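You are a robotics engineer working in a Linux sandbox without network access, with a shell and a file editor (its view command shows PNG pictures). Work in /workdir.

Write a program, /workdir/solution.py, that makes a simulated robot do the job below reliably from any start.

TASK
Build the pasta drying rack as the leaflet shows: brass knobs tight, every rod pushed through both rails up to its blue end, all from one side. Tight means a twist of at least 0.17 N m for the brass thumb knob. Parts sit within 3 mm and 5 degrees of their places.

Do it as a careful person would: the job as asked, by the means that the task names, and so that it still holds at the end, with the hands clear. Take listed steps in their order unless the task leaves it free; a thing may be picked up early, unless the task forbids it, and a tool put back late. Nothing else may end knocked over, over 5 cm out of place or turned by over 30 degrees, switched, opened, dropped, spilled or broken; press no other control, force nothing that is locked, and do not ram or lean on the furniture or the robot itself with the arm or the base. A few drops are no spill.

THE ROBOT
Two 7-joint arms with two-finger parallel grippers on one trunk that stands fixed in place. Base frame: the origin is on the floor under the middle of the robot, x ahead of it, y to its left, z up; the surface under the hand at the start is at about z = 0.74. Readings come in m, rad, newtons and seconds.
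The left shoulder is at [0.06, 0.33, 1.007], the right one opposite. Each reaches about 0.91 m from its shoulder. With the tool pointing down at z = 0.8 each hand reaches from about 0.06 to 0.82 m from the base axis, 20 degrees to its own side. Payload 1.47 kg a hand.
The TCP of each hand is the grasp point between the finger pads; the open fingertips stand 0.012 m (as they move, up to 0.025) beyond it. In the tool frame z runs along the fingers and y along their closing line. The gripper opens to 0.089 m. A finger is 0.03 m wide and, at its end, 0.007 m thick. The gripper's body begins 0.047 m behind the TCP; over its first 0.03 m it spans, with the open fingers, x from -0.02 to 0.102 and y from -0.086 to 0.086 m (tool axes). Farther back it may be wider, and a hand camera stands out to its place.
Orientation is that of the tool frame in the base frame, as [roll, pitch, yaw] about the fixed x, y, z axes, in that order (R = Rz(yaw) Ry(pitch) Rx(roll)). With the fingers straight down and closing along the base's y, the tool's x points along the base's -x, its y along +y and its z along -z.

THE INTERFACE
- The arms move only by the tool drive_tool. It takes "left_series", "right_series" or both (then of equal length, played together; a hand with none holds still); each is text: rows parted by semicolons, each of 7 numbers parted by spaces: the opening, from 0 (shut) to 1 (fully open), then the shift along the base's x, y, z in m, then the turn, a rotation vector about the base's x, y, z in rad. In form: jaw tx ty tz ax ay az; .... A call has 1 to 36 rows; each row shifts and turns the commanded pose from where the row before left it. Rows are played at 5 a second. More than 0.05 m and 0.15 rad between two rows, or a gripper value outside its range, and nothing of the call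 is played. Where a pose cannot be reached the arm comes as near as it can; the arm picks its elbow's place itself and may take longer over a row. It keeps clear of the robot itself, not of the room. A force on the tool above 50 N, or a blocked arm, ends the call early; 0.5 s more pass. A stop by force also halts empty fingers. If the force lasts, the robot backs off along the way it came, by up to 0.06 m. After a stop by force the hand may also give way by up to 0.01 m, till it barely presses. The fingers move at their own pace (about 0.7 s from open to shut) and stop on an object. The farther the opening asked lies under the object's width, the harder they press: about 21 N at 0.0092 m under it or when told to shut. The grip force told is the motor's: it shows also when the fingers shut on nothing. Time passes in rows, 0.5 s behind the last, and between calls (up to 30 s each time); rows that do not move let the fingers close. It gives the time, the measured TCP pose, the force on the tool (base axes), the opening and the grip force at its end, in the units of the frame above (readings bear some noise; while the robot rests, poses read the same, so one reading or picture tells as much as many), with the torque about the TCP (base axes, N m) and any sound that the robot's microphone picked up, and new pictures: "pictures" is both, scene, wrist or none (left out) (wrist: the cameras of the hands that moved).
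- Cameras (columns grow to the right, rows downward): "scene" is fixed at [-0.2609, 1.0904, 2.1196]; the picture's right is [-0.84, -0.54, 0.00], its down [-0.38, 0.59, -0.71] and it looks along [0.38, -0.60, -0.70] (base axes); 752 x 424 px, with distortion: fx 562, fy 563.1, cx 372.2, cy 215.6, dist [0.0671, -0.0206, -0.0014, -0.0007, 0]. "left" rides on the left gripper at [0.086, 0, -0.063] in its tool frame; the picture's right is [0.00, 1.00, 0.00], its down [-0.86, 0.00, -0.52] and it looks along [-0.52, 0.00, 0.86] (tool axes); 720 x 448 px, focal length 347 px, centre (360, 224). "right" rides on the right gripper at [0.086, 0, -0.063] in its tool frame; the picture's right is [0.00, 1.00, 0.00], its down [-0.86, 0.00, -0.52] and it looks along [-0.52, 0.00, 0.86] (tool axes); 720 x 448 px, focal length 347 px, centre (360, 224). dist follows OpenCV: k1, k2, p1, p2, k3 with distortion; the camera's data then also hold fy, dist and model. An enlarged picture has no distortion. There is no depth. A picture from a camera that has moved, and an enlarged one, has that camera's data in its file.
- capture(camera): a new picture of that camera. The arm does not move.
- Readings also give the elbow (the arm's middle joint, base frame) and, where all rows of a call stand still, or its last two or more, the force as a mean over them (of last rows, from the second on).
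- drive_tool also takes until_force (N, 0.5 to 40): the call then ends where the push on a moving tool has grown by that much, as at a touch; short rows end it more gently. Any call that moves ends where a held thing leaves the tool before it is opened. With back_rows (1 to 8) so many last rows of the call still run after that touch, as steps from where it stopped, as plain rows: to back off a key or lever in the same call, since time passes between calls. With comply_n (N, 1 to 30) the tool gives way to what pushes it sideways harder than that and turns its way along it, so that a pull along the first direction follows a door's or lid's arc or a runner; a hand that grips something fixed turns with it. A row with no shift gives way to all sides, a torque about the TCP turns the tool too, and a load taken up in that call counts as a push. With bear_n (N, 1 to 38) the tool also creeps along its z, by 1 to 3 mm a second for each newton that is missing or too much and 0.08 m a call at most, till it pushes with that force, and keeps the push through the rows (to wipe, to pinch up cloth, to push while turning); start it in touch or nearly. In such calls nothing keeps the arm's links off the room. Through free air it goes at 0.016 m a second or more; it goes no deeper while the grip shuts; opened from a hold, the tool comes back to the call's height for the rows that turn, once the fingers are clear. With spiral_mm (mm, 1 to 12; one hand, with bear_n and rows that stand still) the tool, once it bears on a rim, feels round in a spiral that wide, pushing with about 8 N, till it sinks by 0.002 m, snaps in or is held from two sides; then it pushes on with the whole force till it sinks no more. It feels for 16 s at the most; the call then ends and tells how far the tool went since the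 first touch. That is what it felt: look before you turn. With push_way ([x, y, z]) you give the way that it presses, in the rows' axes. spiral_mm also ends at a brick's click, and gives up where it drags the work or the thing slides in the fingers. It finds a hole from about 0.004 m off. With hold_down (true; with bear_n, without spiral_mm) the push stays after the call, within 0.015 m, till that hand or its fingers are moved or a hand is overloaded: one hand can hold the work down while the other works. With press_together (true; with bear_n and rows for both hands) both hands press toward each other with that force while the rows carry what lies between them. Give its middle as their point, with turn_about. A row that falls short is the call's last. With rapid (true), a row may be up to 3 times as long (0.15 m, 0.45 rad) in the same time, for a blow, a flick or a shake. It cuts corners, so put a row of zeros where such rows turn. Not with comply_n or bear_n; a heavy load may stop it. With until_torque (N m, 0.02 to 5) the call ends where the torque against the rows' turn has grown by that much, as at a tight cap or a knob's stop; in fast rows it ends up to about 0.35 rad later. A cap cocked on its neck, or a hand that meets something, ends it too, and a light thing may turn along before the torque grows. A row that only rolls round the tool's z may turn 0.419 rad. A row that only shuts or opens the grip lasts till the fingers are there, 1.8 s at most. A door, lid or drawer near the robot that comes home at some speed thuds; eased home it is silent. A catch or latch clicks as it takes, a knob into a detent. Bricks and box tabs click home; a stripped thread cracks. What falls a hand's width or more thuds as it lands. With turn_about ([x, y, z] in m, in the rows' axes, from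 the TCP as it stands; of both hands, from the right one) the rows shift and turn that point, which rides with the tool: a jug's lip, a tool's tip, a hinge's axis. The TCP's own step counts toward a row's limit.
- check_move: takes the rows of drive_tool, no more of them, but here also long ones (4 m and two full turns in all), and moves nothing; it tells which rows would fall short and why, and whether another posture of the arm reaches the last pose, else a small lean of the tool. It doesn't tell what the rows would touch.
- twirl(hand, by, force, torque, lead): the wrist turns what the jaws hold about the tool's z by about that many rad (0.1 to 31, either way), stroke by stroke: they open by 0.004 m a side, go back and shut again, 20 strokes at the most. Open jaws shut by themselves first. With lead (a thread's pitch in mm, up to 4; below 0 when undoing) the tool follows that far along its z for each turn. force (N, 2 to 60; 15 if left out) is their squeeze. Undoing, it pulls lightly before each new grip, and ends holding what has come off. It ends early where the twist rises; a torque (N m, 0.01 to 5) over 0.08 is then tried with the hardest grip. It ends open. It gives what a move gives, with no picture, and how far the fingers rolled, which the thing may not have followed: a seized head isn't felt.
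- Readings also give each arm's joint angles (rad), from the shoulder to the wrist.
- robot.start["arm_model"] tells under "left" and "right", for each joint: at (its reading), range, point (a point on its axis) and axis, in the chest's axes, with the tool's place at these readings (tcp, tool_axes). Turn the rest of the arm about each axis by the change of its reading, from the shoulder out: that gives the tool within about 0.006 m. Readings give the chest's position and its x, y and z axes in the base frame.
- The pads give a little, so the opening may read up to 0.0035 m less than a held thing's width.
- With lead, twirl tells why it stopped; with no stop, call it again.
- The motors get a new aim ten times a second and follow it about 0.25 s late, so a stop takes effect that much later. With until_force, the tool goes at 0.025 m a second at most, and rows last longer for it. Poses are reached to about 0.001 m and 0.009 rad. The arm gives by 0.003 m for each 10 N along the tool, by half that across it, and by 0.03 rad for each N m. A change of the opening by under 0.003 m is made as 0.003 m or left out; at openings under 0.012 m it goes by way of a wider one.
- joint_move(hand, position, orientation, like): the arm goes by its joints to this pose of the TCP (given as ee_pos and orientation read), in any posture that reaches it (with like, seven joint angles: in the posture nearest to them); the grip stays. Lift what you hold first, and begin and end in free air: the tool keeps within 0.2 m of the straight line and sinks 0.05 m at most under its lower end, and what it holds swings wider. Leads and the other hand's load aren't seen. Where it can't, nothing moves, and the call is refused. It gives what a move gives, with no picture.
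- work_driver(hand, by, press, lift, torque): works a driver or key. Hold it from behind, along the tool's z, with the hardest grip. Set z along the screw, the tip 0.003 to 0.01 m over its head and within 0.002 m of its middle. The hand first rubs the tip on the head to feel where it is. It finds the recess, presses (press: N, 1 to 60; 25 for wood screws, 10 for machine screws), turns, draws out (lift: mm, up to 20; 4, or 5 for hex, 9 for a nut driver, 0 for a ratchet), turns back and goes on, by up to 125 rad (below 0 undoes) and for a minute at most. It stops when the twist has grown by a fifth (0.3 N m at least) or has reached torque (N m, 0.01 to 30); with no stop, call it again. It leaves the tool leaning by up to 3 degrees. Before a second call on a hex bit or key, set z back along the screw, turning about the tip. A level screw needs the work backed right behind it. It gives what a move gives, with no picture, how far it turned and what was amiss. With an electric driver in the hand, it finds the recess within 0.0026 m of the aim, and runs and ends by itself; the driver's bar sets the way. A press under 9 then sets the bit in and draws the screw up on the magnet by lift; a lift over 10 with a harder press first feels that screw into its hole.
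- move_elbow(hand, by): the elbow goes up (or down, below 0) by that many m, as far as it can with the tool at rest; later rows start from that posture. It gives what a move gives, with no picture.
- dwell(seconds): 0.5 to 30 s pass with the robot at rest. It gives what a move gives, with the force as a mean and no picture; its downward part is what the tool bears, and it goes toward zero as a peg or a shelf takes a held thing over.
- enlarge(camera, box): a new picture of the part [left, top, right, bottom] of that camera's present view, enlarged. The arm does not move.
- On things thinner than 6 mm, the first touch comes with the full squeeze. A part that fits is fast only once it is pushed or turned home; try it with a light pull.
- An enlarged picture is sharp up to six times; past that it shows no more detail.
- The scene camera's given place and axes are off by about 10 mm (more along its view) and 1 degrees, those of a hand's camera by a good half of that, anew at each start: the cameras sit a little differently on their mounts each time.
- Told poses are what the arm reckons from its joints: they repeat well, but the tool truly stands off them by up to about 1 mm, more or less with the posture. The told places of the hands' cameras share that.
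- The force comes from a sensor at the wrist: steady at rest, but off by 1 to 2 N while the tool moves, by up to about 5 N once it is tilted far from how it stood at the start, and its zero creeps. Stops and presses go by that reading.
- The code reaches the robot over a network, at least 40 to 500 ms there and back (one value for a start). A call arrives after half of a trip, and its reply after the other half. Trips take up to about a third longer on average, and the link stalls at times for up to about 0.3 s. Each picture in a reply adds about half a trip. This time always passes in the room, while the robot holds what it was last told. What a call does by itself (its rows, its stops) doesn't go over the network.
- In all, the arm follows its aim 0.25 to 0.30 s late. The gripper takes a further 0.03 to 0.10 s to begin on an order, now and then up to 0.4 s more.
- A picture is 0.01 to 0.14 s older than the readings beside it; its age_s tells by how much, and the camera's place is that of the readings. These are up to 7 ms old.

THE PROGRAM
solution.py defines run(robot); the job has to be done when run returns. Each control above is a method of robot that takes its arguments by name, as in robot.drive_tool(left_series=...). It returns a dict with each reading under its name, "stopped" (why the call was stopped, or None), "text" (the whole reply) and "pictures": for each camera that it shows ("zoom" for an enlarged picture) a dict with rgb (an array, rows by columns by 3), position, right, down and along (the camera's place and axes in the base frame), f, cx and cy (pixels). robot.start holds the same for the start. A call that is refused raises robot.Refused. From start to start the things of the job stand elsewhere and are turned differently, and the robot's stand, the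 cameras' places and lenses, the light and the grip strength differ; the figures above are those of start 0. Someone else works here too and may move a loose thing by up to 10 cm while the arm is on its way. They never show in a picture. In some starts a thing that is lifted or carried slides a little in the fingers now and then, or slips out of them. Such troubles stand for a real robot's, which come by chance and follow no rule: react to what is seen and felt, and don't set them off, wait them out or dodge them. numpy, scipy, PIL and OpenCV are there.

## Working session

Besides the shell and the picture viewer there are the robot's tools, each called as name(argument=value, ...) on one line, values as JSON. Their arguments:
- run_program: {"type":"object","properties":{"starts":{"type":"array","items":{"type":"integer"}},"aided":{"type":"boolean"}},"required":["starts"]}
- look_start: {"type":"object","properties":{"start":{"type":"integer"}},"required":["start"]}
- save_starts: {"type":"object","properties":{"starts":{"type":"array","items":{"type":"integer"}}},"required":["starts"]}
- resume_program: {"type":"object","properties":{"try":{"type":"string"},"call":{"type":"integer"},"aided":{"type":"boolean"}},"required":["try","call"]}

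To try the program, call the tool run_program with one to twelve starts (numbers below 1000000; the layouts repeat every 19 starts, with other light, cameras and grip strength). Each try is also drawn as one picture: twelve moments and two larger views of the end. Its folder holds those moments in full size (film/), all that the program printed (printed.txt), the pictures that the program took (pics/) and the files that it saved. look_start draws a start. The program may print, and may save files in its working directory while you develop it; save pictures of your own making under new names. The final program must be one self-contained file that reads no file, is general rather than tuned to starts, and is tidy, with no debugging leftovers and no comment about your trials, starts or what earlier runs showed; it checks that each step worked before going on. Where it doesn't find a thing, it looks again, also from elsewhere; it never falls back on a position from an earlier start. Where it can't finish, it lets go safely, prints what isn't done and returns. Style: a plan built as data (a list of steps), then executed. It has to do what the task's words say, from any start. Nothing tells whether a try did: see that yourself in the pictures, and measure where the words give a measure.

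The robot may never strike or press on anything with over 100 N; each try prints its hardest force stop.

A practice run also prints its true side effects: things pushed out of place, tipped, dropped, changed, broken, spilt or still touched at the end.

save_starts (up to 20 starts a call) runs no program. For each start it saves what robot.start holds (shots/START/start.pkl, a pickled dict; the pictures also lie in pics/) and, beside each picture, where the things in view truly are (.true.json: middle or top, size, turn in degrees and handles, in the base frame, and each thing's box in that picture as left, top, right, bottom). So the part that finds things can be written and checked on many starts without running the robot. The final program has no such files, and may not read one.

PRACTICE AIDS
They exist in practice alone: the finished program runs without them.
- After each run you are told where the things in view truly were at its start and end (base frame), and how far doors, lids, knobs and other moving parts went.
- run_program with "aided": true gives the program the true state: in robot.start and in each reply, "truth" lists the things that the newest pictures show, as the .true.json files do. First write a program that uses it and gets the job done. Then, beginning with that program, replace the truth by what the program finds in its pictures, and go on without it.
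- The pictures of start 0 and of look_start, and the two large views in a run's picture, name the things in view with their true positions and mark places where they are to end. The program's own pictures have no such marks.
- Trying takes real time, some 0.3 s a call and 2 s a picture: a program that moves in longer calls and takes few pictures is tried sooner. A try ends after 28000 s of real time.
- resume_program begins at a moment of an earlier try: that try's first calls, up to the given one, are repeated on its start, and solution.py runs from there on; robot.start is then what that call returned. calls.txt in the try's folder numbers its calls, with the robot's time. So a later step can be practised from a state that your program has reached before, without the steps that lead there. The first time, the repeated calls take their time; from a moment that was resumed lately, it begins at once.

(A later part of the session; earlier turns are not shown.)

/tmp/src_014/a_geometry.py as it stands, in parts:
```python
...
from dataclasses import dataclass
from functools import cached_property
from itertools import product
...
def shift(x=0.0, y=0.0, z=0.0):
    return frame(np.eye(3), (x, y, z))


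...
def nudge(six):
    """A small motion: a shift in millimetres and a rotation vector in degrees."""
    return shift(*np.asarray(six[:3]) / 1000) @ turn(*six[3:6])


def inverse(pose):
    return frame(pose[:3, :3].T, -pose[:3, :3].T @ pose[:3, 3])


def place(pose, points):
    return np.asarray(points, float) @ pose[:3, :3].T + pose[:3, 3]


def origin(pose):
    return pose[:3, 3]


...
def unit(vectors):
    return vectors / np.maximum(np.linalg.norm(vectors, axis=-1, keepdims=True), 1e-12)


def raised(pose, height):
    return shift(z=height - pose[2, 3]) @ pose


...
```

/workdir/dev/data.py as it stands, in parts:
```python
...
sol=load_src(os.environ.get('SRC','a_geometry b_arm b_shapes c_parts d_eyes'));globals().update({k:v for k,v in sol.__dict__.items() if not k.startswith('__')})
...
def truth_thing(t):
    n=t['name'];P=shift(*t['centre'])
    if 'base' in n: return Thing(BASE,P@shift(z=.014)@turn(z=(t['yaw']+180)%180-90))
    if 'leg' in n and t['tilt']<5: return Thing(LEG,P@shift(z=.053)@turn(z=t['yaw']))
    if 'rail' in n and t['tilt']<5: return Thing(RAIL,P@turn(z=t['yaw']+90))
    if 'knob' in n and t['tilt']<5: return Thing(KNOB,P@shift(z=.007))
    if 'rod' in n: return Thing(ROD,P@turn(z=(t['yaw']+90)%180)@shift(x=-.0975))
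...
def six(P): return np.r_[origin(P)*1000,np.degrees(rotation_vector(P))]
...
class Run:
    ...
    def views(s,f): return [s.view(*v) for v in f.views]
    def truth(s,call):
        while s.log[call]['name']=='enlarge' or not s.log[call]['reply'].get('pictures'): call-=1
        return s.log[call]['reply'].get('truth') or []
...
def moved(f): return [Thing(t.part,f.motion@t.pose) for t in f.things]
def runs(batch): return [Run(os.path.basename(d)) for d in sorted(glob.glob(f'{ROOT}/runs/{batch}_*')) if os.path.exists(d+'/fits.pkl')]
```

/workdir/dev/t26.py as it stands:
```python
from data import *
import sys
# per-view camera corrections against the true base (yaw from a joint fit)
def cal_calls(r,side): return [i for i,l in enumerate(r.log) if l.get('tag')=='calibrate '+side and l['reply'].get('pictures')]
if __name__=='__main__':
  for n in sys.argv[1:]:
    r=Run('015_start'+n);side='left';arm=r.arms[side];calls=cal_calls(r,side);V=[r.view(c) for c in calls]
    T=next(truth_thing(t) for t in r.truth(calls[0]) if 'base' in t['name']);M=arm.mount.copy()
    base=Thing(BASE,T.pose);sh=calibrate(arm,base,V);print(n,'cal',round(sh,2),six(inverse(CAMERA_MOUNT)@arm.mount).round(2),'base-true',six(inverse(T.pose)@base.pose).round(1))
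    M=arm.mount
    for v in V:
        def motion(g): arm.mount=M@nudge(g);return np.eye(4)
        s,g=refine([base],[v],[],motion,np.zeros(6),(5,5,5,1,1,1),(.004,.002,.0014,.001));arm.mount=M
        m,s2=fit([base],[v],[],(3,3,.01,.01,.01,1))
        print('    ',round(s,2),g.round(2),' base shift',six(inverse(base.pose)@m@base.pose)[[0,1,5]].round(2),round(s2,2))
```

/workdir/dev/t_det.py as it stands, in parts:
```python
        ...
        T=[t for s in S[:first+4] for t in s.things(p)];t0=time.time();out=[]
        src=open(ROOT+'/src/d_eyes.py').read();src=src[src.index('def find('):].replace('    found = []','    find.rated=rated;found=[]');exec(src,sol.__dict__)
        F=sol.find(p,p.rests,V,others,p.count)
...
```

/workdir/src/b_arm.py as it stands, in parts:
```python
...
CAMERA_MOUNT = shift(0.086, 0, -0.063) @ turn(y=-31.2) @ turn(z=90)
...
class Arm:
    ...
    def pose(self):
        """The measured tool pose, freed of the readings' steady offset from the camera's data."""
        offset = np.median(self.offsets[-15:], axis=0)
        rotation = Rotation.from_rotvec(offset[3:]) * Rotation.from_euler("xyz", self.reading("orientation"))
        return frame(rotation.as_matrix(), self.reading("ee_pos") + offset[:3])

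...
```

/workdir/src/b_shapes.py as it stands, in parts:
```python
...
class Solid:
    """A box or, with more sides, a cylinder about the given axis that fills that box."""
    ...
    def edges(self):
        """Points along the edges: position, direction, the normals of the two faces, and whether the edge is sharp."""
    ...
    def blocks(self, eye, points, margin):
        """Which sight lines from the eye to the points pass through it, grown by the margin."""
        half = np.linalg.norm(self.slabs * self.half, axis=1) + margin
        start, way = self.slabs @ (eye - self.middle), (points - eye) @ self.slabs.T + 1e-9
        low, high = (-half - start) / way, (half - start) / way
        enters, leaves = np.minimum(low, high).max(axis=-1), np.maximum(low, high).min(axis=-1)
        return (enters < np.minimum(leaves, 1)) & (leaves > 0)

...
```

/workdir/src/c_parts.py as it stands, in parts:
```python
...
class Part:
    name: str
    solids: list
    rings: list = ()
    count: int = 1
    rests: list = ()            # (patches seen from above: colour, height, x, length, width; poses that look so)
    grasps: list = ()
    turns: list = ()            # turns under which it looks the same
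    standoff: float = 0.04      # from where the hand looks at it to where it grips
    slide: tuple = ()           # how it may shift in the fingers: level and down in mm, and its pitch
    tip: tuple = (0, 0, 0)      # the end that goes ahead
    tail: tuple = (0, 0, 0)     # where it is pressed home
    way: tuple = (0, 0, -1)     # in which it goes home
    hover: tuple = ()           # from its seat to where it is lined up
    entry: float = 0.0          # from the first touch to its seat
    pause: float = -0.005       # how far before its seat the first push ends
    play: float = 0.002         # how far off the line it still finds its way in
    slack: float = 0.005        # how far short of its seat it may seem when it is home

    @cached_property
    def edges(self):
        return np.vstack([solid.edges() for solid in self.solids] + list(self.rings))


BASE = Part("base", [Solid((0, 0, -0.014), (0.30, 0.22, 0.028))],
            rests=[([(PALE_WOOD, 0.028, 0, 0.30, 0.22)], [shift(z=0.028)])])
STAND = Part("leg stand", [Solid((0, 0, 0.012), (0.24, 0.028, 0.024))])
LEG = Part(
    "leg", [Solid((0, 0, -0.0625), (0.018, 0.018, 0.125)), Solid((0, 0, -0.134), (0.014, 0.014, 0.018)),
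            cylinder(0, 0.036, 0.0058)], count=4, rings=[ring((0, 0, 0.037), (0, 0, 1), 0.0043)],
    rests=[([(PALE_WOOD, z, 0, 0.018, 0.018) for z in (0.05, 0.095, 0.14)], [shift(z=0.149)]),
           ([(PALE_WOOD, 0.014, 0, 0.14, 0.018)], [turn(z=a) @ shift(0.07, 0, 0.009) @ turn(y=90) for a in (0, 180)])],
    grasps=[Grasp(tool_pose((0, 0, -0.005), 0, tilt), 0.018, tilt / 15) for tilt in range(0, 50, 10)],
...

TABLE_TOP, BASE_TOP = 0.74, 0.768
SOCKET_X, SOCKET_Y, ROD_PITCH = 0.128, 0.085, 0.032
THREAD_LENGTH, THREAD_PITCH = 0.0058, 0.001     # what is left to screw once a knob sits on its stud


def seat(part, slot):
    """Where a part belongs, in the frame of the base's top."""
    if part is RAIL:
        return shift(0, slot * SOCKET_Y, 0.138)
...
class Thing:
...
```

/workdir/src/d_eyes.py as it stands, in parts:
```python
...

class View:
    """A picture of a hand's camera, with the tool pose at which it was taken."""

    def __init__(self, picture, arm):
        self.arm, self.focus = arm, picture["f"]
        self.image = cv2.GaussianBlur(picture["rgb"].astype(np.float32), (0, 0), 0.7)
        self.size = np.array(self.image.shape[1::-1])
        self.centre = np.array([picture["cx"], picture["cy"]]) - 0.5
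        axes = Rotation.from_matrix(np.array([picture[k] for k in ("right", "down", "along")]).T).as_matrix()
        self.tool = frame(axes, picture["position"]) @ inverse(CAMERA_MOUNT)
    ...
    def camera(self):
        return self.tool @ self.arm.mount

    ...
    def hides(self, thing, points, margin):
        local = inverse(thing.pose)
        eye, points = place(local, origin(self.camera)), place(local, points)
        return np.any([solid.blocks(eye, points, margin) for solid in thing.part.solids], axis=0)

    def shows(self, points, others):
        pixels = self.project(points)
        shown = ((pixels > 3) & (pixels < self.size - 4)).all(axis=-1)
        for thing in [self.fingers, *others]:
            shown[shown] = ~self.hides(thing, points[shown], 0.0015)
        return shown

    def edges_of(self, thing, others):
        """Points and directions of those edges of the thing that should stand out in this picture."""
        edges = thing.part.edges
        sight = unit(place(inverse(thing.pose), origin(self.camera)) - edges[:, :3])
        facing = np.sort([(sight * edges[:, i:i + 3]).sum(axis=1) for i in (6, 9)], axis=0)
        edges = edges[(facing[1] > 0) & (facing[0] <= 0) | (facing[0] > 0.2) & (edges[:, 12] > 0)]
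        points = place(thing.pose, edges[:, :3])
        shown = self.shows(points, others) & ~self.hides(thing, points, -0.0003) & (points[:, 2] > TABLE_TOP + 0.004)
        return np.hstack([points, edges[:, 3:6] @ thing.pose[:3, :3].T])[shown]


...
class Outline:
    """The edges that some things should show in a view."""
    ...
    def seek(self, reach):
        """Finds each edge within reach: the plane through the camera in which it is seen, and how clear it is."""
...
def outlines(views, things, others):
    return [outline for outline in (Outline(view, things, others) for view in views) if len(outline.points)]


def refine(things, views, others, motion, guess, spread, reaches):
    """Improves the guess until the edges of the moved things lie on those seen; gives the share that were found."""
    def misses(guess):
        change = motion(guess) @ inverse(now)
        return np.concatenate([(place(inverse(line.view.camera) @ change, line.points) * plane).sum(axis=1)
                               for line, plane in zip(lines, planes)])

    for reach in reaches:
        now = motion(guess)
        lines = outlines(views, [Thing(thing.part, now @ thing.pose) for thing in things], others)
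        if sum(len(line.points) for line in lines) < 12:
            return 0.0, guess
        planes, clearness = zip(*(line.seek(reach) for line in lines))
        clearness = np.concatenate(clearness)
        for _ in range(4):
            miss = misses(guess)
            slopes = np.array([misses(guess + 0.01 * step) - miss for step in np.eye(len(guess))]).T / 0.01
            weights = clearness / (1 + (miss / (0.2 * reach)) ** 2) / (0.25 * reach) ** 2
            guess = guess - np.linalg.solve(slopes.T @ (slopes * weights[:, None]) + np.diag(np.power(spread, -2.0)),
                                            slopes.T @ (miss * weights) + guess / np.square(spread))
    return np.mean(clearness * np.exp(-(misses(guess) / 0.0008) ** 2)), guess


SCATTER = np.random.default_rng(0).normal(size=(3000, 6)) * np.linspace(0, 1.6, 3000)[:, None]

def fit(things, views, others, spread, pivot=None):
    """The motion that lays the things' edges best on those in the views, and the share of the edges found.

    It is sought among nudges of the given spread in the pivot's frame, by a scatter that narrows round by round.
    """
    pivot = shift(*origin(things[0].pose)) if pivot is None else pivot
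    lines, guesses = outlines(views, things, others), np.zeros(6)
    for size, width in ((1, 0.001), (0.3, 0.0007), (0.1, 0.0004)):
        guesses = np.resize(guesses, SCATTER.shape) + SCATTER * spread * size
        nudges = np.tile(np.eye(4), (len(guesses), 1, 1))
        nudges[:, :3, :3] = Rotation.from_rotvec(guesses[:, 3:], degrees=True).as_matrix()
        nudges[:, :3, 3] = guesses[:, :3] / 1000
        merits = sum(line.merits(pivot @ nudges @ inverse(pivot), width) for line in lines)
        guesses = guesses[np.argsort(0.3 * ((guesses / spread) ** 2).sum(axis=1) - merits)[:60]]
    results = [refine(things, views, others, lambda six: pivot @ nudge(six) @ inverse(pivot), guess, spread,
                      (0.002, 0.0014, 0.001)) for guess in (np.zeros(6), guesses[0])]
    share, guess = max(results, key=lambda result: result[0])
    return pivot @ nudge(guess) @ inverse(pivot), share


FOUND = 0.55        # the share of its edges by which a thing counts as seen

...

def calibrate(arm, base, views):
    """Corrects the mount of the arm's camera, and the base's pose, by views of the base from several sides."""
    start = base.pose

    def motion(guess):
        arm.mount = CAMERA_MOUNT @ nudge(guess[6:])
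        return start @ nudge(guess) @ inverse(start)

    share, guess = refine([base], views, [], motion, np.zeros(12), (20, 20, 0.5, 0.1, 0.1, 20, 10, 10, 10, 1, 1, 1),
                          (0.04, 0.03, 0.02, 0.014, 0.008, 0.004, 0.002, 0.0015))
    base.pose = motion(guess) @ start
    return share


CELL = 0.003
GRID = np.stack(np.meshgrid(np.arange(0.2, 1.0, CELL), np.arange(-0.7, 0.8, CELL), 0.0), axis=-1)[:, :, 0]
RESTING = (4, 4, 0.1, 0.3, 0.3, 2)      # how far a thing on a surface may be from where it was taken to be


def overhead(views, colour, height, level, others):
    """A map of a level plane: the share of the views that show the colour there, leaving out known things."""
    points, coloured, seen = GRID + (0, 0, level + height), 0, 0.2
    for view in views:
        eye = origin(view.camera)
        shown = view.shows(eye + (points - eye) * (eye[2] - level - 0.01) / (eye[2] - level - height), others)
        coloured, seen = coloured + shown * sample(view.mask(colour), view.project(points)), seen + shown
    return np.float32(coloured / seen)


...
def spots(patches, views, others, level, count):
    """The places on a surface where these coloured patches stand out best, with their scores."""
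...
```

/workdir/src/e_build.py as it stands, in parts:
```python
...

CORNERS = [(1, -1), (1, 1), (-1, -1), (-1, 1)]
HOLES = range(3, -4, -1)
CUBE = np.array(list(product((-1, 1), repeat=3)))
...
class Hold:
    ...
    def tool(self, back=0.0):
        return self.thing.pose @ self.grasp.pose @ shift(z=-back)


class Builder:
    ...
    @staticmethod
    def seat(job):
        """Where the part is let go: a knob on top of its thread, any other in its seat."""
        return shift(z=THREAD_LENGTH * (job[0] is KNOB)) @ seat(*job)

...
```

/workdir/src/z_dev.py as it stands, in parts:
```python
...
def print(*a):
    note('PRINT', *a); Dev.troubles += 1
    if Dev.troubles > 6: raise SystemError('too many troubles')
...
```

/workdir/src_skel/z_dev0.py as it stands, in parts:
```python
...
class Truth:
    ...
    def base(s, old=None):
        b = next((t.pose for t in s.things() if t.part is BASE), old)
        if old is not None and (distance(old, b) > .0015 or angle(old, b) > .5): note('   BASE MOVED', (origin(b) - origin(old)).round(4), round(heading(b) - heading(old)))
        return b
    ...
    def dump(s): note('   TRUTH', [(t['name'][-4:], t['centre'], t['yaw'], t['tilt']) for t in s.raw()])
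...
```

View /tmp/m.png

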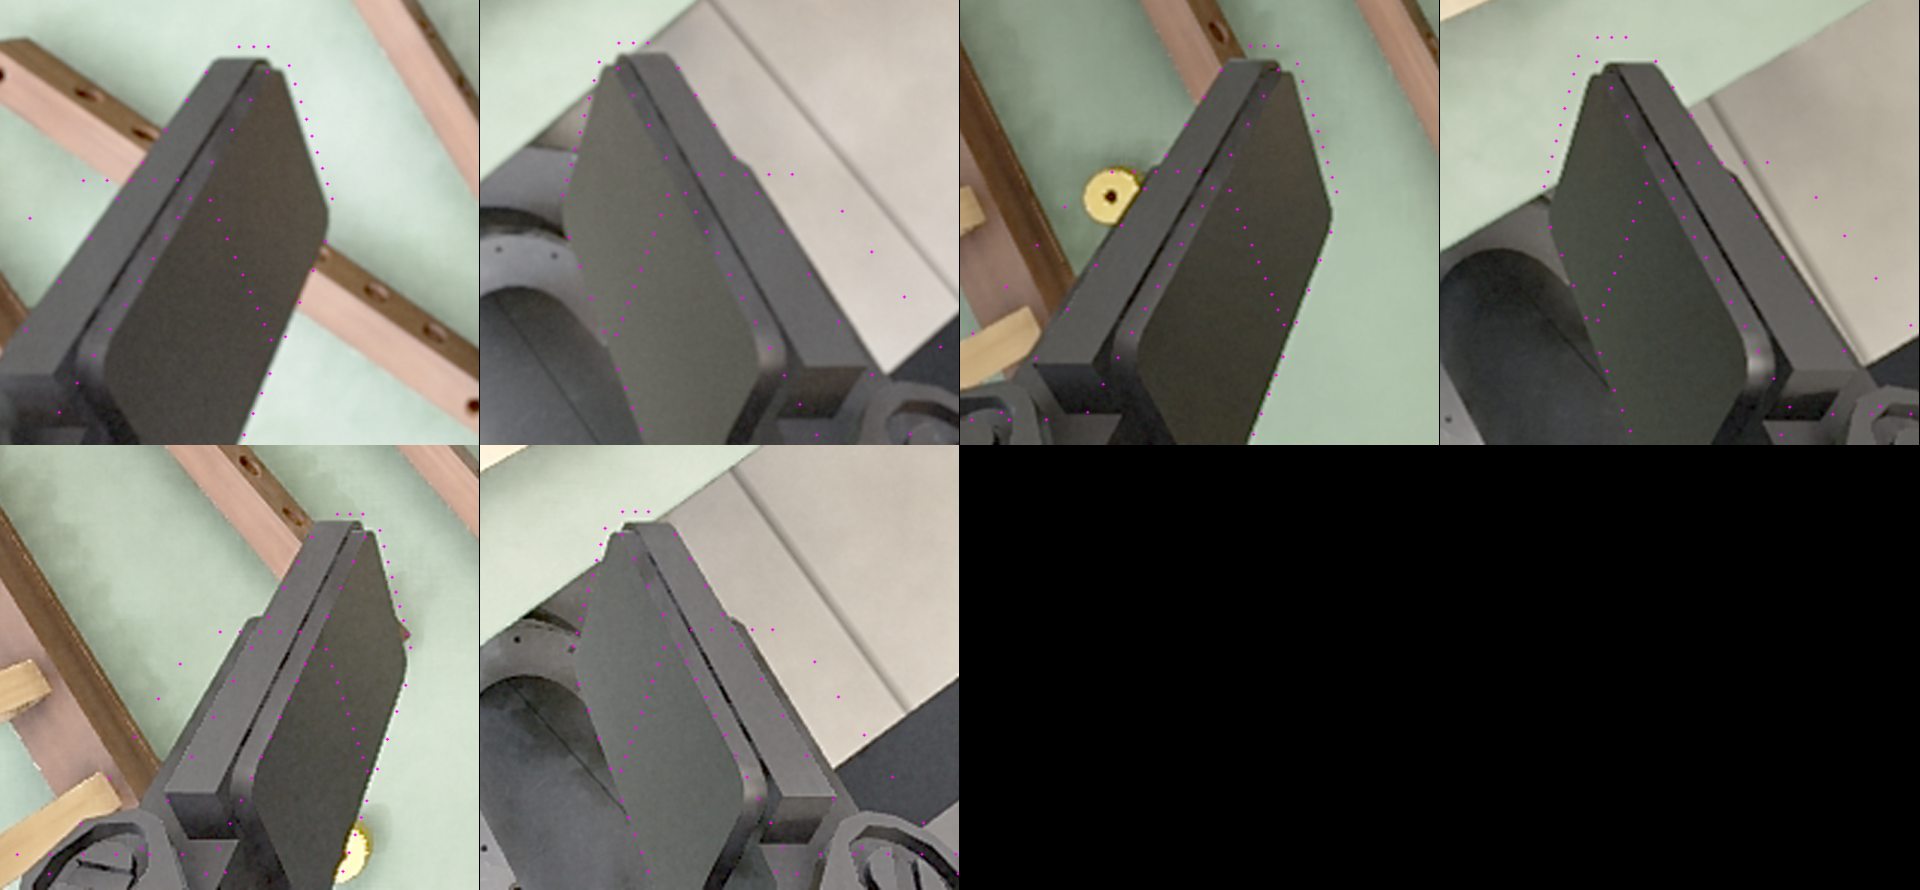

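```bash
cd /workdir && cp -r src /tmp/src_015 && python3 - <<'E'
import re
p='src/b_shapes.py';s=open(p).read()
s+='''

def stripe(start, end, normal, count=4):
    """A straight edge on a face, in the form of Solid.edges."""
    points = np.linspace(start, end, count + 2)[1:-1]
    return np.array([(*point, *unit(np.subtract(end, start)), *normal, *normal, True) for point in points])


def square(middle, side):
    corners = middle + side / 2 * np.array([(1, 1, 0), (1, -1, 0), (-1, -1, 0), (-1, 1, 0)])
    return np.vstack([stripe(corners[i - 1], corners[i], (0, 0, 1)) for i in range(4)])
'''
open(p,'w').write(s)
p='src/d_eyes.py';s=open(p).read()
a=s.index('def refine(');b=s.index('SCATTER =')
s=s[:a]+'''def refine(sights, others, guess, spread, reaches):
    """Improves the guess until the edges of moved things lie on those seen; gives the share that were found.

    Each sight is a view, some things in it, and their motion as a function of the guess.
    """
    def misses(guess):
        return np.concatenate([(place(to_camera @ motion(guess), points) * plane).sum(axis=1)
                               for motion, to_camera, points, plane in seen])

    for reach in reaches:
        seen, clearness = [], []
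        for view, things, motion in sights:
            now = motion(guess)
            for line in outlines([view], [Thing(thing.part, now @ thing.pose) for thing in things], others):
                planes, clear = line.seek(reach)
                seen.append((motion, inverse(view.camera), place(inverse(now), line.points), planes))
                clearness = np.r_[clearness, clear]
        if len(clearness) < 12:
            return 0.0, guess
        for _ in range(4):
            miss = misses(guess)
            slopes = np.array([misses(guess + 0.01 * step) - miss for step in np.eye(len(guess))]).T / 0.01
            weights = clearness / (1 + (miss / (0.2 * reach)) ** 2) / (0.25 * reach) ** 2
            guess = guess - np.linalg.solve(slopes.T @ (slopes * weights[:, None]) + np.diag(np.power(spread, -2.0)),
                                            slopes.T @ (miss * weights) + guess / np.square(spread))
    return np.mean(clearness * np.exp(-(misses(guess) / 0.0008) ** 2)), guess


'''+s[b:]
s=s.replace('''    results = [refine(things, views, others, lambda six: pivot @ nudge(six) @ inverse(pivot), guess, spread,
                      (0.002, 0.0014, 0.001)) for guess in (np.zeros(6), guesses[0])]
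''','''    sights = [(view, things, lambda six: pivot @ nudge(six) @ inverse(pivot)) for view in views]
    results = [refine(sights, others, guess, spread, (0.002, 0.0014, 0.001)) for guess in (np.zeros(6), guesses[0])]
''')
open(p,'w').write(s)
E
cat > dev/t29.py <<'E'
from data import *
from t26 import cal_calls
from functools import partial
import sys
H=.0889/2
def pads(z1=.0112,x2=.0145,z3=.0112,y4=.008,dy=0):
    n=(.6,0,-.8);L=[]
    for s in(-1,1):
        L+=[stripe((-.012,s*(H+dy),z1),(.012,s*(H+dy),z1),n,8),stripe((-x2,s*(H+dy),-.016),(-x2,s*(H+dy),.008),n,8),stripe((.015,s*(H+.002),z3),(.015,s*(H+.008),z3),n,4),stripe((.015,s*(H+y4),-.003),(.015,s*(H+y4),.011),n,6)]
    return Part('pads',[],rings=L)
def view_nofingers(v):
    import copy;w=copy.copy(v);w.fingers=Thing(Part('n',[Solid((0,0,-1),(.001,)*3)]),v.tool);return w
sol.View.hides=lambda self,thing,points,margin,old=sol.View.hides: old(self,thing,points,margin) if thing.part.solids else np.zeros(points.shape[:-1],bool)
def cal2(arm,base,V,P,noise=(.5,.5,.5,.07,.07,.07),fing=True,bz=.5,reaches=(.004,.002,.0015,.001)):
    start=base.pose
    def mount(v,g): return v.camera@inverse(v.tool@CAMERA_MOUNT@nudge(g[6:12]))
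    def mb(v,i,g): return mount(v,g)@v.tool@nudge(g[12+6*i:])@inverse(v.tool)@start@nudge(g)@inverse(start)
    S=[(v,[base],partial(mb,v,i)) for i,v in enumerate(V)]
    if fing: S+=[(w,[Thing(P,w.tool)],partial(mount,w)) for w in map(view_nofingers,V)]
    g=np.zeros(12+6*len(V));g[6:12]=six(inverse(CAMERA_MOUNT)@arm.mount)
    sh,g=refine(S,[],g,np.r_[20,20,bz,.1,.1,20,10,10,10,1,1,1,np.tile(noise,len(V))],reaches)
    arm.mount=CAMERA_MOUNT@nudge(g[6:12]);base.pose=start@nudge(g);return sh,g
def pad_resid(V,P):
    out=[]
    for v in map(view_nofingers,V):
        o=Outline(v,[Thing(P,v.tool)],[])
        if len(o.points)!=52: continue
        pl,c=o.seek(.0015);n=pl@(inverse(v.tool)@v.camera)[:3,:3].T;m=(place(inverse(v.camera),o.points)*pl).sum(1)
        k=np.tile(np.repeat(range(4),(8,8,4,6)),2);sg=np.repeat((-1,1),26)
        d=np.array([[(0,0,1),(-1,0,0),(0,0,1),(0,s,0)][j] for j,s in zip(k,sg)])
        out.append(np.where(c>.7,-m/(n*d).sum(1),np.nan))
    out=np.array(out);return np.array([np.nanmedian(out[:,(k==j)&(sg==s)]) for s in(-1,1) for j in range(4)])*1000
def load():
    D=[]
    for r in runs('015')+runs('014'):
        for side in('left','right'):
            calls=cal_calls(r,side);V=[r.view(c) for c in calls];T=next(truth_thing(t) for t in r.truth(calls[0]) if 'base' in t['name'])
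            D.append((r,side,V,T))
    return D
if __name__=='__main__':
    D=load();R=[]
    for r,side,V,T in D:
        arm=r.arms[side];base=Thing(BASE,T.pose)
        if np.allclose(arm.mount,CAMERA_MOUNT): continue
        sh,g=cal2(arm,base,V,None,fing=False,reaches=(.008,.004,.002,.0015,.001));res=pad_resid(V,pads());R.append(res)
        print(r.name[-2:],side[0],round(sh,2),g[:6].round(1),g[6:12].round(1),res.round(1),g[12:].reshape(-1,6).std(0).round(2))
    print(np.nanmean(R,0).round(2),np.nanstd(R,0).round(2))
E
cd dev; time python3 t29.py 2>&1 | grep -v Warn
```

```text
40 l 0.97 [ 1.4 -0.1 -0.1  0.  -0.  -0.4] [-3.9  3.3  1.8  0.7  0.4 -0.5] [-0.4  0.5 -0.9 -0.8 -0.9 -0.4 -0.7 -0.2] [0.08 0.06 0.04 0.01 0.01 0.01]
40 r 0.97 [ 0.2  0.6  0.   0.1 -0.  -0.6] [ 5.   5.  -7.   0.3  0.4 -0.2] [ 0.   0.1 -0.4 -0.5 -0.4 -0.  -0.6 -0.6] [0.13 0.07 0.17 0.01 0.01 0.01]
41 l 0.97 [-0.6 -0.9 -0.1  0.  -0.   0.6] [-1.1  3.7 -6.1 -0.1 -0.1 -0.3] [-1.1  0.2 -1.4 -0.6 -0.8  0.1 -1.1 -0.4] [0.15 0.13 0.26 0.02 0.02 0.01]
41 r 0.98 [ 0.7  0.9  0.  -0.  -0.   0.3] [-0.6  1.   1.  -0.1 -0.3  0.3] [ 0.4  0.1  0.  -0.5 -0.   0.  -0.2 -0.5] [0.11 0.19 0.17 0.02 0.02 0.01]
42 l 0.98 [-1.8  1.  -0.2  0.1  0.1 -0.6] [-0.1  4.4 -3.6 -0.1 -0.4 -0.1] [-2.2 -0.5 -1.9 -0.2 -1.7  0.3 -1.  -0.5] [0.22 0.22 0.07 0.04 0.03 0.02]
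42 r 0.98 [ 0.1 -1.4  0.  -0.   0.  -0.6] [ 5.8  5.  -3.7  0.4  0.3 -0.2] [ 0.1  0.3 -0.4 -0.6 -0.4  0.1 -0.8 -0.7] [0.1  0.13 0.11 0.02 0.01 0.  ]
Traceback (most recent call last):
  File "/workdir/dev/t29.py", line 45, in <module>
    sh,g=cal2(arm,base,V,None,fing=False,reaches=(.008,.004,.002,.0015,.001));res=pad_resid(V,pads());R.append(res)
                                                                                  ~~~~~~~~~^^^^^^^^^^
  File "/workdir/dev/t29.py", line 32, in pad_resid
    out=np.array(out);return np.array([np.nanmedian(out[:,(k==j)&(sg==s)]) for s in(-1,1) for j in range(4)])*1000
                                                           ^
UnboundLocalError: cannot access local variable 'k' where it is not associated with a value
real	0m14.941s
user	0m19.149s
sys	0m1.251s
```

```bash
cd /workdir/dev && python3 - <<'E'
s=open('t29.py').read()
a=s.index('def pad_resid');b=s.index('def load')
s=s[:a]+'''def pad_resid(V,P):
    out=[];K=np.tile(np.repeat(range(4),(8,8,4,6)),2);SG=np.repeat((-1,1),26)
    for v in map(view_nofingers,V):
        o=Outline(v,[Thing(P,v.tool)],[]);idx=np.linalg.norm(o.points[:,None]-place(v.tool,P.edges[:,:3]),axis=2).argmin(1);k,sg=K[idx],SG[idx]
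        pl,c=o.seek(.0015);n=pl@(inverse(v.tool)@v.camera)[:3,:3].T;m=(place(inverse(v.camera),o.points)*pl).sum(1)
        d=np.array([[(0,0,1),(-1,0,0),(0,0,1),(0,s,0)][j] for j,s in zip(k,sg)])
        row=np.full(52,np.nan);row[idx]=np.where(c>.7,-m/(n*d).sum(1),np.nan);out.append(row)
    out=np.array(out);return np.array([np.nanmedian(out[:,(K==j)&(SG==s)]) for s in(-1,1) for j in range(4)])*1000
'''+s[b:]
s=s.replace("z1=.0112,x2=.0145,z3=.0112,y4=.008","z1=.0106,x2=.0146,z3=.0105,y4=.0075")
open('t29.py','w').write(s)
E
time python3 t29.py 2>&1 | grep -v Warn | cut -c1-150
```

```text
40 l 0.97 [ 1.4 -0.1 -0.1  0.  -0.  -0.4] [-3.9  3.3  1.8  0.7  0.4 -0.5] [ 0.2  0.3 -0.2 -0.3 -0.3 -0.5 -0.   0.3] [0.08 0.06 0.04 0.01 0.01 0.01]
40 r 0.97 [ 0.2  0.6  0.   0.1 -0.  -0.6] [ 5.   5.  -7.   0.3  0.4 -0.2] [ 0.6  0.   0.2 -0.   0.2 -0.1  0.  -0.1] [0.13 0.07 0.17 0.01 0.01 0.01]
41 l 0.97 [-0.6 -0.9 -0.1  0.  -0.   0.6] [-1.1  3.7 -6.1 -0.1 -0.1 -0.3] [-0.5  0.1 -0.6 -0.1 -0.2 -0.  -0.4  0.1] [0.15 0.13 0.26 0.02 0.02 0.01]
41 r 0.98 [ 0.7  0.9  0.  -0.  -0.   0.3] [-0.6  1.   1.  -0.1 -0.3  0.3] [ 0.9 -0.   0.7  0.   0.6 -0.1  0.5  0.1] [0.11 0.19 0.17 0.02 0.02 0.01]
42 l 0.98 [-1.8  1.  -0.2  0.1  0.1 -0.6] [-0.1  4.4 -3.6 -0.1 -0.4 -0.1] [-1.6 -0.6 -1.2  0.3 -1.1  0.2 -1.3  0. ] [0.22 0.22 0.07 0.04 0.03 0.02]
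42 r 0.98 [ 0.1 -1.4  0.  -0.   0.  -0.6] [ 5.8  5.  -3.7  0.4  0.3 -0.2] [ 0.6  0.2  0.3 -0.1  0.2 -0.  -0.1 -0.2] [0.1  0.13 0.11 0.02 0.01 0.  ]
43 l 0.98 [-1.7  0.4 -0.1  0.1  0.  -0. ] [-0.7 -0.  -0.2  0.   0.1 -0.2] [-0.1  0.7 -0.8 -0.3 -0.5 -0.5 -0.4  0.2] [0.09 0.02 0.11 0.01 0.01 0.01]
43 r 0.97 [ 2.4 -0.1  0.1  0.1 -0.1 -0.2] [ 0.2 -0.3 -4.3  0.4  0.1 -0.1] [ 1.3  0.6  0.5 -0.3  0.6 -0.3  0.5 -0. ] [0.32 0.31 0.43 0.03 0.03 0.01]
44 l 0.98 [ 1.3  0.9 -0.   0.   0.1 -0. ] [ 5.   1.9  0.6  0.2 -0.1 -0.1] [-0.4 -0.6 -0.2  0.   0.3  1.2 -0.9 -0.6] [0.09 0.16 0.11 0.03 0.02 0.03]
44 r 0.98 [-0.7  0.8 -0.   0.   0.1 -0. ] [0.1 0.2 7.1 0.1 0.1 0. ] [ 0.2  0.2  0.   0.  -0.   0.1 -0.2  0. ] [0.11 0.12 0.13 0.01 0.01 0.01]
45 l 0.98 [ 0.5  1.7 -0.2  0.  -0.  -0.5] [ 4.8 -1.3 -5.3 -0.   0.8 -0.1] [-0.8 -0.1 -0.7  0.2 -1.  -0.2 -0.7  0.2] [0.16 0.16 0.11 0.01 0.02 0.02]
45 r 0.98 [-0.3 -1.1  0.  -0.   0.  -0.4] [-0.7  2.3  6.6  0.1  0.3 -0.9] [ 0.3  0.  -0.2 -0.2  0.5  0.3 -0.1 -0.4] [0.11 0.17 0.15 0.01 0.02 0.01]
46 l 0.98 [ 1.  -1.4 -0.2  0.   0.1 -0.1] [2.9 5.5 0.6 0.  0.3 0.2] [-0.4 -0.  -0.7 -0.1  0.1  0.4 -0.5 -0.4] [0.19 0.14 0.12 0.02 0.01 0.01]
46 r 0.98 [ 0.2  0.7  0.1  0.   0.1 -0.1] [-1.9  4.3 -7.1 -0.2  0.4 -0.5] [ 0.9  0.7  0.1 -0.5 -0.1 -1.   0.5  0.2] [0.12 0.07 0.17 0.02 0.01 0.01]
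47 l 0.98 [ 1.7  1.2  0.1  0.1 -0.1  0.5] [-5.6 -1.  -2.   0.3 -0.4 -0.4] [-0.7 -0.8 -0.2  0.1  0.3  0.4 -0.2 -0.2] [0.1  0.11 0.12 0.01 0.02 0.03]
47 r 0.98 [-0.9  1.  -0.   0.1 -0.1  0.3] [ 0.1  2.3  3.5  0.7  0.1 -0.5] [-0.2 -1.1  0.5  0.7  0.7  0.7  0.  -0.2] [0.06 0.11 0.24 0.03 0.02 0.02]
48 l 0.98 [-2.  -2.4 -0.   0.   0.  -0.1] [ -2.1   0.4 -12.3   0.2  -0.3   0. ] [-0.7 -0.9 -0.1  0.4  0.4  0.7 -0.  -0.2] [0.03 0.1  0.13 0.02 0.01 0.
48 r 0.98 [-0.2  0.2 -0.1 -0.1  0.1  0.2] [-0.8 -3.1 -2.9  0.4 -0.4 -0. ] [ 0.2  0.4 -0.2 -0.2 -0.1 -0.1 -0.2 -0.1] [0.12 0.11 0.17 0.01 0.02 0.02]
49 l 0.98 [-1.6  1.2 -0.   0.  -0.  -0.2] [-0.4  0.  -2.1 -0.  -0.1  0.3] [ 0.5  1.2 -0.7 -0.8 -0.6 -0.8 -0.4  0.1] [0.11 0.14 0.13 0.02 0.01 0.01]
49 r 0.97 [ 0.8 -0.7  0.1  0.  -0.  -0.3] [ 0.9  1.6  3.9 -0.1 -0.2 -0. ] [ 0.8  0.7  0.  -0.3  0.  -0.4  0.1  0. ] [0.16 0.24 0.02 0.02 0.01 0.01]
50 l 0.97 [ 2.1  0.8 -0.1 -0.  -0.  -0.1] [ 1.6 -3.3 19.1 -0.1 -0.2  0. ] [-0.4  0.1 -0.5  0.1 -0.5 -0.6 -0.1  0.5] [0.12 0.11 0.18 0.01 0.01 0.01]
50 r 0.98 [ 0.2 -0.1  0.2  0.1 -0.  -0.3] [-1.5 -5.4  4.8 -0.3  0.1 -0.3] [ 1.4  0.8  0.8 -0.5  0.7 -0.4  0.8 -0.1] [0.17 0.15 0.09 0.01 0.01 0.01]
51 l 0.98 [-0.1  0.5 -0.3 -0.  -0.1  0. ] [  2.6   2.5 -10.3  -0.3  -0.6   0.2] [-0.3 -0.5 -0.1  0.2  0.3  0.4  0.  -0.2] [0.26 0.22 0.15 0.03 0.01 0.
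51 r 0.98 [-0.2 -1.  -0.2 -0.1 -0.   0. ] [-1.3  2.3 -0.6 -0.5  0.4  0.4] [ 0.2  0.1  0.1  0.1 -0.  -0.2  0.1  0.3] [0.17 0.1  0.07 0.01 0.02 0.01]
21 l 0.98 [-0.  -1.7 -0.2  0.  -0.1 -0.4] [-1.2  2.5  7.4 -0.3  0.6  0.2] [-0.8 -0.2 -0.7  0.1 -0.6 -0.  -0.6  0.2] [0.15 0.14 0.13 0.01 0.01 0.01]
21 r 0.97 [ 0.2  0.8  0.   0.  -0.1 -0.5] [-0.2  2.9 -7.6  0.   0.3  0.2] [ 1.   0.3  0.7  0.   0.6 -0.3  0.7  0.2] [0.04 0.13 0.27 0.03 0.01 0.02]
29 l 0.97 [-0.   1.6 -0.2  0.   0.   0.1] [ -3.1  -7.8 -10.7  -0.4   0.2  -0.3] [-0.5  0.5 -0.9 -0.4 -0.9 -0.4 -0.8  0.1] [0.16 0.13 0.16 0.01 0.02 0.
29 r 0.98 [-0.4 -0.4 -0.   0.   0.  -0. ] [ 3.9 -6.2  3.3 -0.3  0.2  0.4] [ 0.1 -0.3  0.3  0.2  0.3  0.2  0.1 -0.2] [0.08 0.09 0.11 0.01 0.02 0.01]
34 l 0.98 [-1.2 -0.1 -0.1 -0.  -0.   0.6] [-0.3 -1.3  1.8 -0.4  0.1  0. ] [-0.4  0.1 -0.6 -0.  -0.5 -0.5 -0.4  0.3] [0.15 0.14 0.15 0.02 0.01 0.02]
34 r 0.98 [ 0.9  0.2  0.1 -0.  -0.1  0.5] [ 6.1 -1.2 -7.6 -0.  -0.1  0.4] [ 0.5  0.2  0.2 -0.1  0.5 -0.   0.2 -0.2] [0.1  0.05 0.08 0.02 0.02 0.01]
[ 0.07  0.07 -0.13 -0.05 -0.01 -0.06 -0.12 -0.01] [0.7  0.53 0.5  0.29 0.51 0.47 0.47 0.24]
real	0m31.117s
user	0m50.647s
sys	0m1.053s
```

```bash
cd /workdir && python3 - <<'E'
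p='src/c_parts.py';s=open(p).read()
s=s.replace('''BASE = Part("base", [Solid((0, 0, -0.014), (0.30, 0.22, 0.028))],
''','''TABLE_TOP, BASE_TOP = 0.74, 0.768
SOCKET_X, SOCKET_Y, ROD_PITCH = 0.128, 0.085, 0.032
CORNERS = [(1, -1), (1, 1), (-1, -1), (-1, 1)]
THREAD_LENGTH, THREAD_PITCH = 0.0058, 0.001     # what is left to screw once a knob sits on its stud

BASE = Part("base", [Solid((0, 0, -0.014), (0.30, 0.22, 0.028))],
            marks=[square((x * SOCKET_X, y * SOCKET_Y, 0), 0.0146) for x, y in CORNERS],
''')
s=s.replace('''TABLE_TOP, BASE_TOP = 0.74, 0.768
SOCKET_X, SOCKET_Y, ROD_PITCH = 0.128, 0.085, 0.032
THREAD_LENGTH, THREAD_PITCH = 0.0058, 0.001     # what is left to screw once a knob sits on its stud


def seat''','''
def seat''')
s=s.replace('rings=','marks=').replace('rings: list','marks: list').replace('self.rings','self.marks')
open(p,'w').write(s)
p='src/e_build.py';s=open(p).read()
s=s.replace("CORNERS = [(1, -1), (1, 1), (-1, -1), (-1, 1)]\n","")
open(p,'w').write(s)
E
sed -i 's/rings=L/marks=L/' dev/t29.py
cat > dev/t30.py <<'E'
from t29 import *
# socket side and offset from hover zooms
res=[];ims=[]
for r in runs('015'):
    fs=r.fits
    for i,f in enumerate(fs):
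        if f.who=='track_rack' and i and fs[i-1].who=='sight_load' and fs[i-1].part is LEG and f.share>.9:
            g=fs[i-1];v=r.views(g)[1];B=moved(f)[0];leg=moved(g)[0];c=np.sign(place(inverse(B.pose),origin(leg.pose))[:2])*(SOCKET_X,SOCKET_Y)
            P=Part('s',[],marks=[square((0,0,0),.0146)]);T=Thing(P,B.pose@shift(*c,0))
            def mo(g): S=np.eye(4);S[0,0]=S[1,1]=1+g[2]/14.6;return T.pose@shift(g[0]/1000,g[1]/1000)@S@inverse(T.pose)
            sol.inverse=np.linalg.inv
            sh,gg=refine([(v,[T],mo)],[leg],np.zeros(3),(2,2,2),(.002,.001,.0005));res.append([sh,*gg])
print(np.median(res,0),np.std(res,0))
E
cd dev; python3 t30.py
```

```text
[ 0.9952  0.      0.     -0.0886] [0.4955 0.1475 0.1439 0.1002]
```

```bash
cd /workdir && python3 - <<'E'
p='src/c_parts.py';s=open(p).read()
s=s.replace("0), 0.0146) for","0), 0.0145) for")
open(p,'w').write(s)
p='src/d_eyes.py';s=open(p).read()
s=s.replace('''class View:
''','''# The outline of the wide open fingers, as a hand's camera sees it.
PADS = Part("pads", [], marks=[
    stripe(np.multiply(start, (1, side, 1)), np.multiply(end, (1, side, 1)), (0.6, 0, -0.8), 6)
    for side in (-1, 1) for start, end in [((-0.012, 0.0445, 0.0106), (0.012, 0.0445, 0.0106)),
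                                           ((-0.0146, 0.0445, -0.016), (-0.0146, 0.0445, 0.008)),
                                           ((0.015, 0.0465, 0.0104), (0.015, 0.0525, 0.0104)),
                                           ((0.015, 0.0519, -0.003), (0.015, 0.0519, 0.011))]])


class View:
''')
s=s.replace('''        return np.any([solid.blocks(eye, points, margin) for solid in thing.part.solids], axis=0)
''','''        return np.any([solid.blocks(eye, points, margin) for solid in thing.part.solids], axis=0)
''')
s=s.replace('''        for thing in [self.fingers, *others]:
            shown[shown] = ~self.hides(thing, points[shown], 0.0015)
''','''        for thing in others:
            shown[shown] = ~self.hides(thing, points[shown], 0.0015)
''')
s=s.replace('''        shown = self.shows(points, others) & ~self.hides(thing, points, -0.0003) & (points[:, 2] > TABLE_TOP + 0.004)
''','''        shown = self.shows(points, others + [self.fingers] * (thing.part is not PADS))
        shown &= ~self.hides(thing, points, -0.0003) & (points[:, 2] > TABLE_TOP + 0.004)
''')
s=s.replace("(eye[2] - level - height), others)","(eye[2] - level - height),\n                           [view.fingers, *others])")
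a=s.index('def calibrate(');b=s.index('CELL = ')
s=s[:a]+'''def calibrate(arm, base, views):
    """Corrects the mount of the arm's camera, and the base's pose, by the base and the open fingers in these views.

    The guess holds a nudge of the mount, one of the base, and one for the error of each view's tool pose.
    """
    def remounted(view, guess):
        return view.camera @ inverse(view.tool @ CAMERA_MOUNT @ nudge(guess))

    def moved(view, index, guess):
        misplaced = view.tool @ nudge(guess[12 + 6 * index:]) @ inverse(view.tool)
        return remounted(view, guess) @ misplaced @ base.pose @ nudge(guess[6:]) @ inverse(base.pose)

    spread = np.r_[10, 10, 10, 1, 1, 1, 20, 20, 0.5, 0.1, 0.1, 20, np.tile(TOOL_ERROR, len(views))]
    sights = [(view, [base], partial(moved, view, index)) for index, view in enumerate(views)]
    pads = [(view, [Thing(PADS, view.tool)], partial(remounted, view)) for view in views]
    guess = np.zeros(len(spread))
    for more, reaches in (([], (0.04, 0.03, 0.02, 0.014, 0.008, 0.004, 0.002)), (pads, (0.003, 0.002, 0.0015, 0.001))):
        share, guess = refine(sights + more, [], guess, spread, reaches)
        arm.mount = CAMERA_MOUNT @ nudge(guess)
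    base.pose = base.pose @ nudge(guess[6:])
    return share


'''+s[b:]
s=s.replace("FOUND = 0.55 ","TOOL_ERROR = (0.5, 0.5, 0.5, 0.07, 0.07, 0.07)      # of a told pose, in mm and degrees\nFOUND = 0.55 ")
open(p,'w').write(s)
p='src/a_geometry.py';s=open(p).read()
s=s.replace("import cached_property","import cached_property, partial")
open(p,'w').write(s)
E
cat > dev/t31.py <<'E'
from data import *
from t26 import cal_calls
import sys,pickle
out={}
for r in runs('015')+runs('014'):
    for side in('left','right'):
        calls=cal_calls(r,side);V=[r.view(c) for c in calls];T=next(truth_thing(t) for t in r.truth(calls[0]) if 'base' in t['name'])
        arm=r.arms[side];old=arm.mount;arm.mount=CAMERA_MOUNT
        P=raised(spots(BASE.rests[0][0],V,[],TABLE_TOP,1)[0][1],BASE_TOP);base=Thing(BASE,P);sh=calibrate(arm,base,V);out[r.name,side]=arm.mount
        print(r.name[-2:],side[0],round(sh,2),six(inverse(CAMERA_MOUNT)@arm.mount).round(1),'vs old',six(inverse(old)@arm.mount).round(1),'base',six(inverse(T.pose)@base.pose).round(1))
pickle.dump(out,open('/tmp/mounts.pkl','wb'))
E
cd dev; time python3 t31.py
```

```text
40 l 0.94 [-4.1  3.4  1.8  0.8  0.4 -0.4] vs old [-0.   0.3 -0.5  0.  -0.   0. ] base [ 1.4 -0.2 -0.2  0.1 -0.  -0.5]
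40 r 0.95 [ 4.9  5.1 -7.5  0.3  0.4 -0.3] vs old [-0.3  0.5 -0.2  0.1 -0.   0.2] base [ 0.2  0.7  0.4  0.1 -0.  -0.5]
41 l 0.95 [-1.1  3.5 -5.9 -0.1 -0.1 -0.2] vs old [ 0.4 -0.1  0.2  0.  -0.1  0.3] base [-0.5 -0.9 -0.4  0.  -0.   0.6]
41 r 0.95 [-0.8  1.5  0.3 -0.1 -0.3  0.2] vs old [ 0.2  0.1 -0.4  0.  -0.1  0.6] base [ 0.6  1.   0.6 -0.  -0.   0.4]
42 l 0.95 [-0.1  3.8 -2.4 -0.1 -0.4 -0.1] vs old [-1.6 -1.5  0.5 -0.2  0.4 -0.9] base [-1.7  1.  -1.3  0.1  0.1 -0.5]
42 r 0.96 [ 5.6  5.  -4.2  0.4  0.3 -0.3] vs old [-1.1  0.3 -0.3  0.   0.2 -0.4] base [-0.1 -1.3  0.4 -0.   0.  -0.4]
43 l 0.96 [-0.7 -0.4 -0.  -0.  -0.  -0. ] vs old [-0.3 -0.5 -0.1 -0.1  0.   0.1] base [-1.7  0.3 -0.4  0.1  0.  -0.2]
43 r 0.95 [ 0.  -0.1 -5.2  0.4  0.1 -0.2] vs old [-0.9  0.1 -1.1  0.  -0.1  1. ] base [ 2.2  0.   0.8  0.1 -0.1 -0.2]
44 l 0.93 [ 5.   1.5  0.5  0.1 -0.  -0.4] vs old [-1.8 -0.8  0.4 -0.1  0.3 -0.4] base [ 1.3  0.9 -0.   0.   0.1  0.3]
44 r 0.95 [-0.1  0.2  7.   0.1  0.1 -0.1] vs old [ 0.5 -0.2  0.2 -0.  -0.1  0.1] base [-0.8  0.9  0.  -0.   0.   0.1]
45 l 0.95 [ 4.7 -1.5 -4.5 -0.   0.8 -0.1] vs old [-0.3 -0.1  0.1  0.   0.1 -0.5] base [ 0.6  1.7 -0.9  0.  -0.  -0.5]
45 r 0.94 [-0.6  2.2  6.1  0.1  0.2 -0.8] vs old [-0.3 -0.4 -0.3 -0.   0.1 -0.3] base [-0.3 -1.   0.4 -0.1  0.  -0.5]
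46 l 0.93 [3.2 5.2 0.6 0.  0.3 0.3] vs old [ 0.2 -0.2 -0.6 -0.  -0.   0. ] base [ 1.  -1.7 -0.4  0.   0.  -0.2]
46 r 0.94 [-2.   4.5 -7.5 -0.2  0.3 -0.3] vs old [-1.   0.2 -0.2  0.   0.1  0.3] base [ 0.2  0.7  0.4  0.   0.1 -0.3]
47 l 0.95 [-5.3 -1.  -2.   0.3 -0.4 -0.4] vs old [ 0.7  0.2  0.2  0.1 -0.1  0.3] base [ 1.6  1.1 -0.   0.1 -0.1  0.5]
47 r 0.95 [ 0.3  2.5  3.4  0.7  0.1 -0.7] vs old [ 0.3  0.5 -0.1  0.   0.1 -0.7] base [-1.   1.   0.1  0.1 -0.1  0.4]
48 l 0.96 [ -1.7   0.5 -12.2   0.2  -0.3   0. ] vs old [-0.2  0.   0.1 -0.   0.1 -0.3] base [-2.  -2.5 -0.1  0.   0.  -0.1]
48 r 0.95 [-0.9 -3.2 -3.1  0.4 -0.4 -0.1] vs old [-0.1  0.2 -0.2  0.1 -0.   0.2] base [-0.2  0.3 -0.  -0.1  0.1  0.2]
49 l 0.94 [-0.8 -0.5 -2.3 -0.1 -0.   0.4] vs old [-0.  -0.6 -0.3 -0.1  0.  -0.1] base [-1.5  1.2  0.   0.  -0.  -0.3]
49 r 0.95 [ 0.7  1.7  3.5 -0.1 -0.2 -0. ] vs old [ 1.  -0.7  0.1 -0.1 -0.3  0.5] base [ 0.7 -0.6  0.5  0.  -0.  -0.4]
50 l 0.95 [ 1.7 -3.2 19.7 -0.1 -0.2  0.2] vs old [ 0.5  0.5 -0.1  0.1 -0.1 -0.1] base [ 2.1  0.7 -0.6 -0.  -0.  -0.3]
50 r 0.95 [-1.8 -5.1  3.6 -0.3  0.1 -0.3] vs old [-1.1  0.2 -0.7  0.   0.1  0. ] base [ 0.   0.   1.1  0.  -0.1 -0.3]
51 l 0.96 [  2.9   2.6 -10.3  -0.3  -0.6   0.2] vs old [ 1.9  1.3 -1.5  0.1 -0.3 -0.1] base [-0.1  0.4 -0.3 -0.  -0.1  0. ]
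51 r 0.95 [-1.3  2.5 -0.6 -0.5  0.4  0.4] vs old [-0.5  0.4 -0.8  0.   0.   0.1] base [-0.3 -1.  -0.1 -0.1 -0.   0. ]
21 l 0.96 [-1.1  2.3  8.  -0.3  0.5  0.2] vs old [ 0.3 -0.1  0.1 -0.  -0.1  0.5] base [ 0.  -1.7 -0.8  0.  -0.1 -0.4]
21 r 0.95 [-0.3  3.4 -8.2  0.   0.4  0.3] vs old [-0.3  0.6 -0.2  0.1  0.1 -0.4] base [-0.   0.8  0.6  0.  -0.1 -0.5]
29 l 0.95 [ -3.1  -8.3 -10.2  -0.5   0.2  -0.2] vs old [ 0.3 -0.3 -0.1 -0.  -0.1  0. ] base [ 0.   1.6 -0.7  0.1 -0.   0. ]
29 r 0.96 [ 3.9 -6.   3.1 -0.3  0.3  0.3] vs old [ 0.2  0.   0.1  0.   0.  -0.2] base [-0.6 -0.4  0.2  0.  -0.   0.1]
34 l 0.95 [-0.3 -1.4  2.3 -0.4  0.   0.1] vs old [ 0.2 -0.1  0.  -0.  -0.1  0.6] base [-1.1 -0.1 -0.6 -0.  -0.   0.5]
34 r 0.96 [ 6.1 -1.1 -8.1 -0.  -0.1  0.4] vs old [-0.2 -0.2 -0.  -0.   0.   0. ] base [ 0.9  0.2  0.5 -0.  -0.1  0.5]
real	1m26.138s
user	2m13.779s
sys	0m0.602s
```

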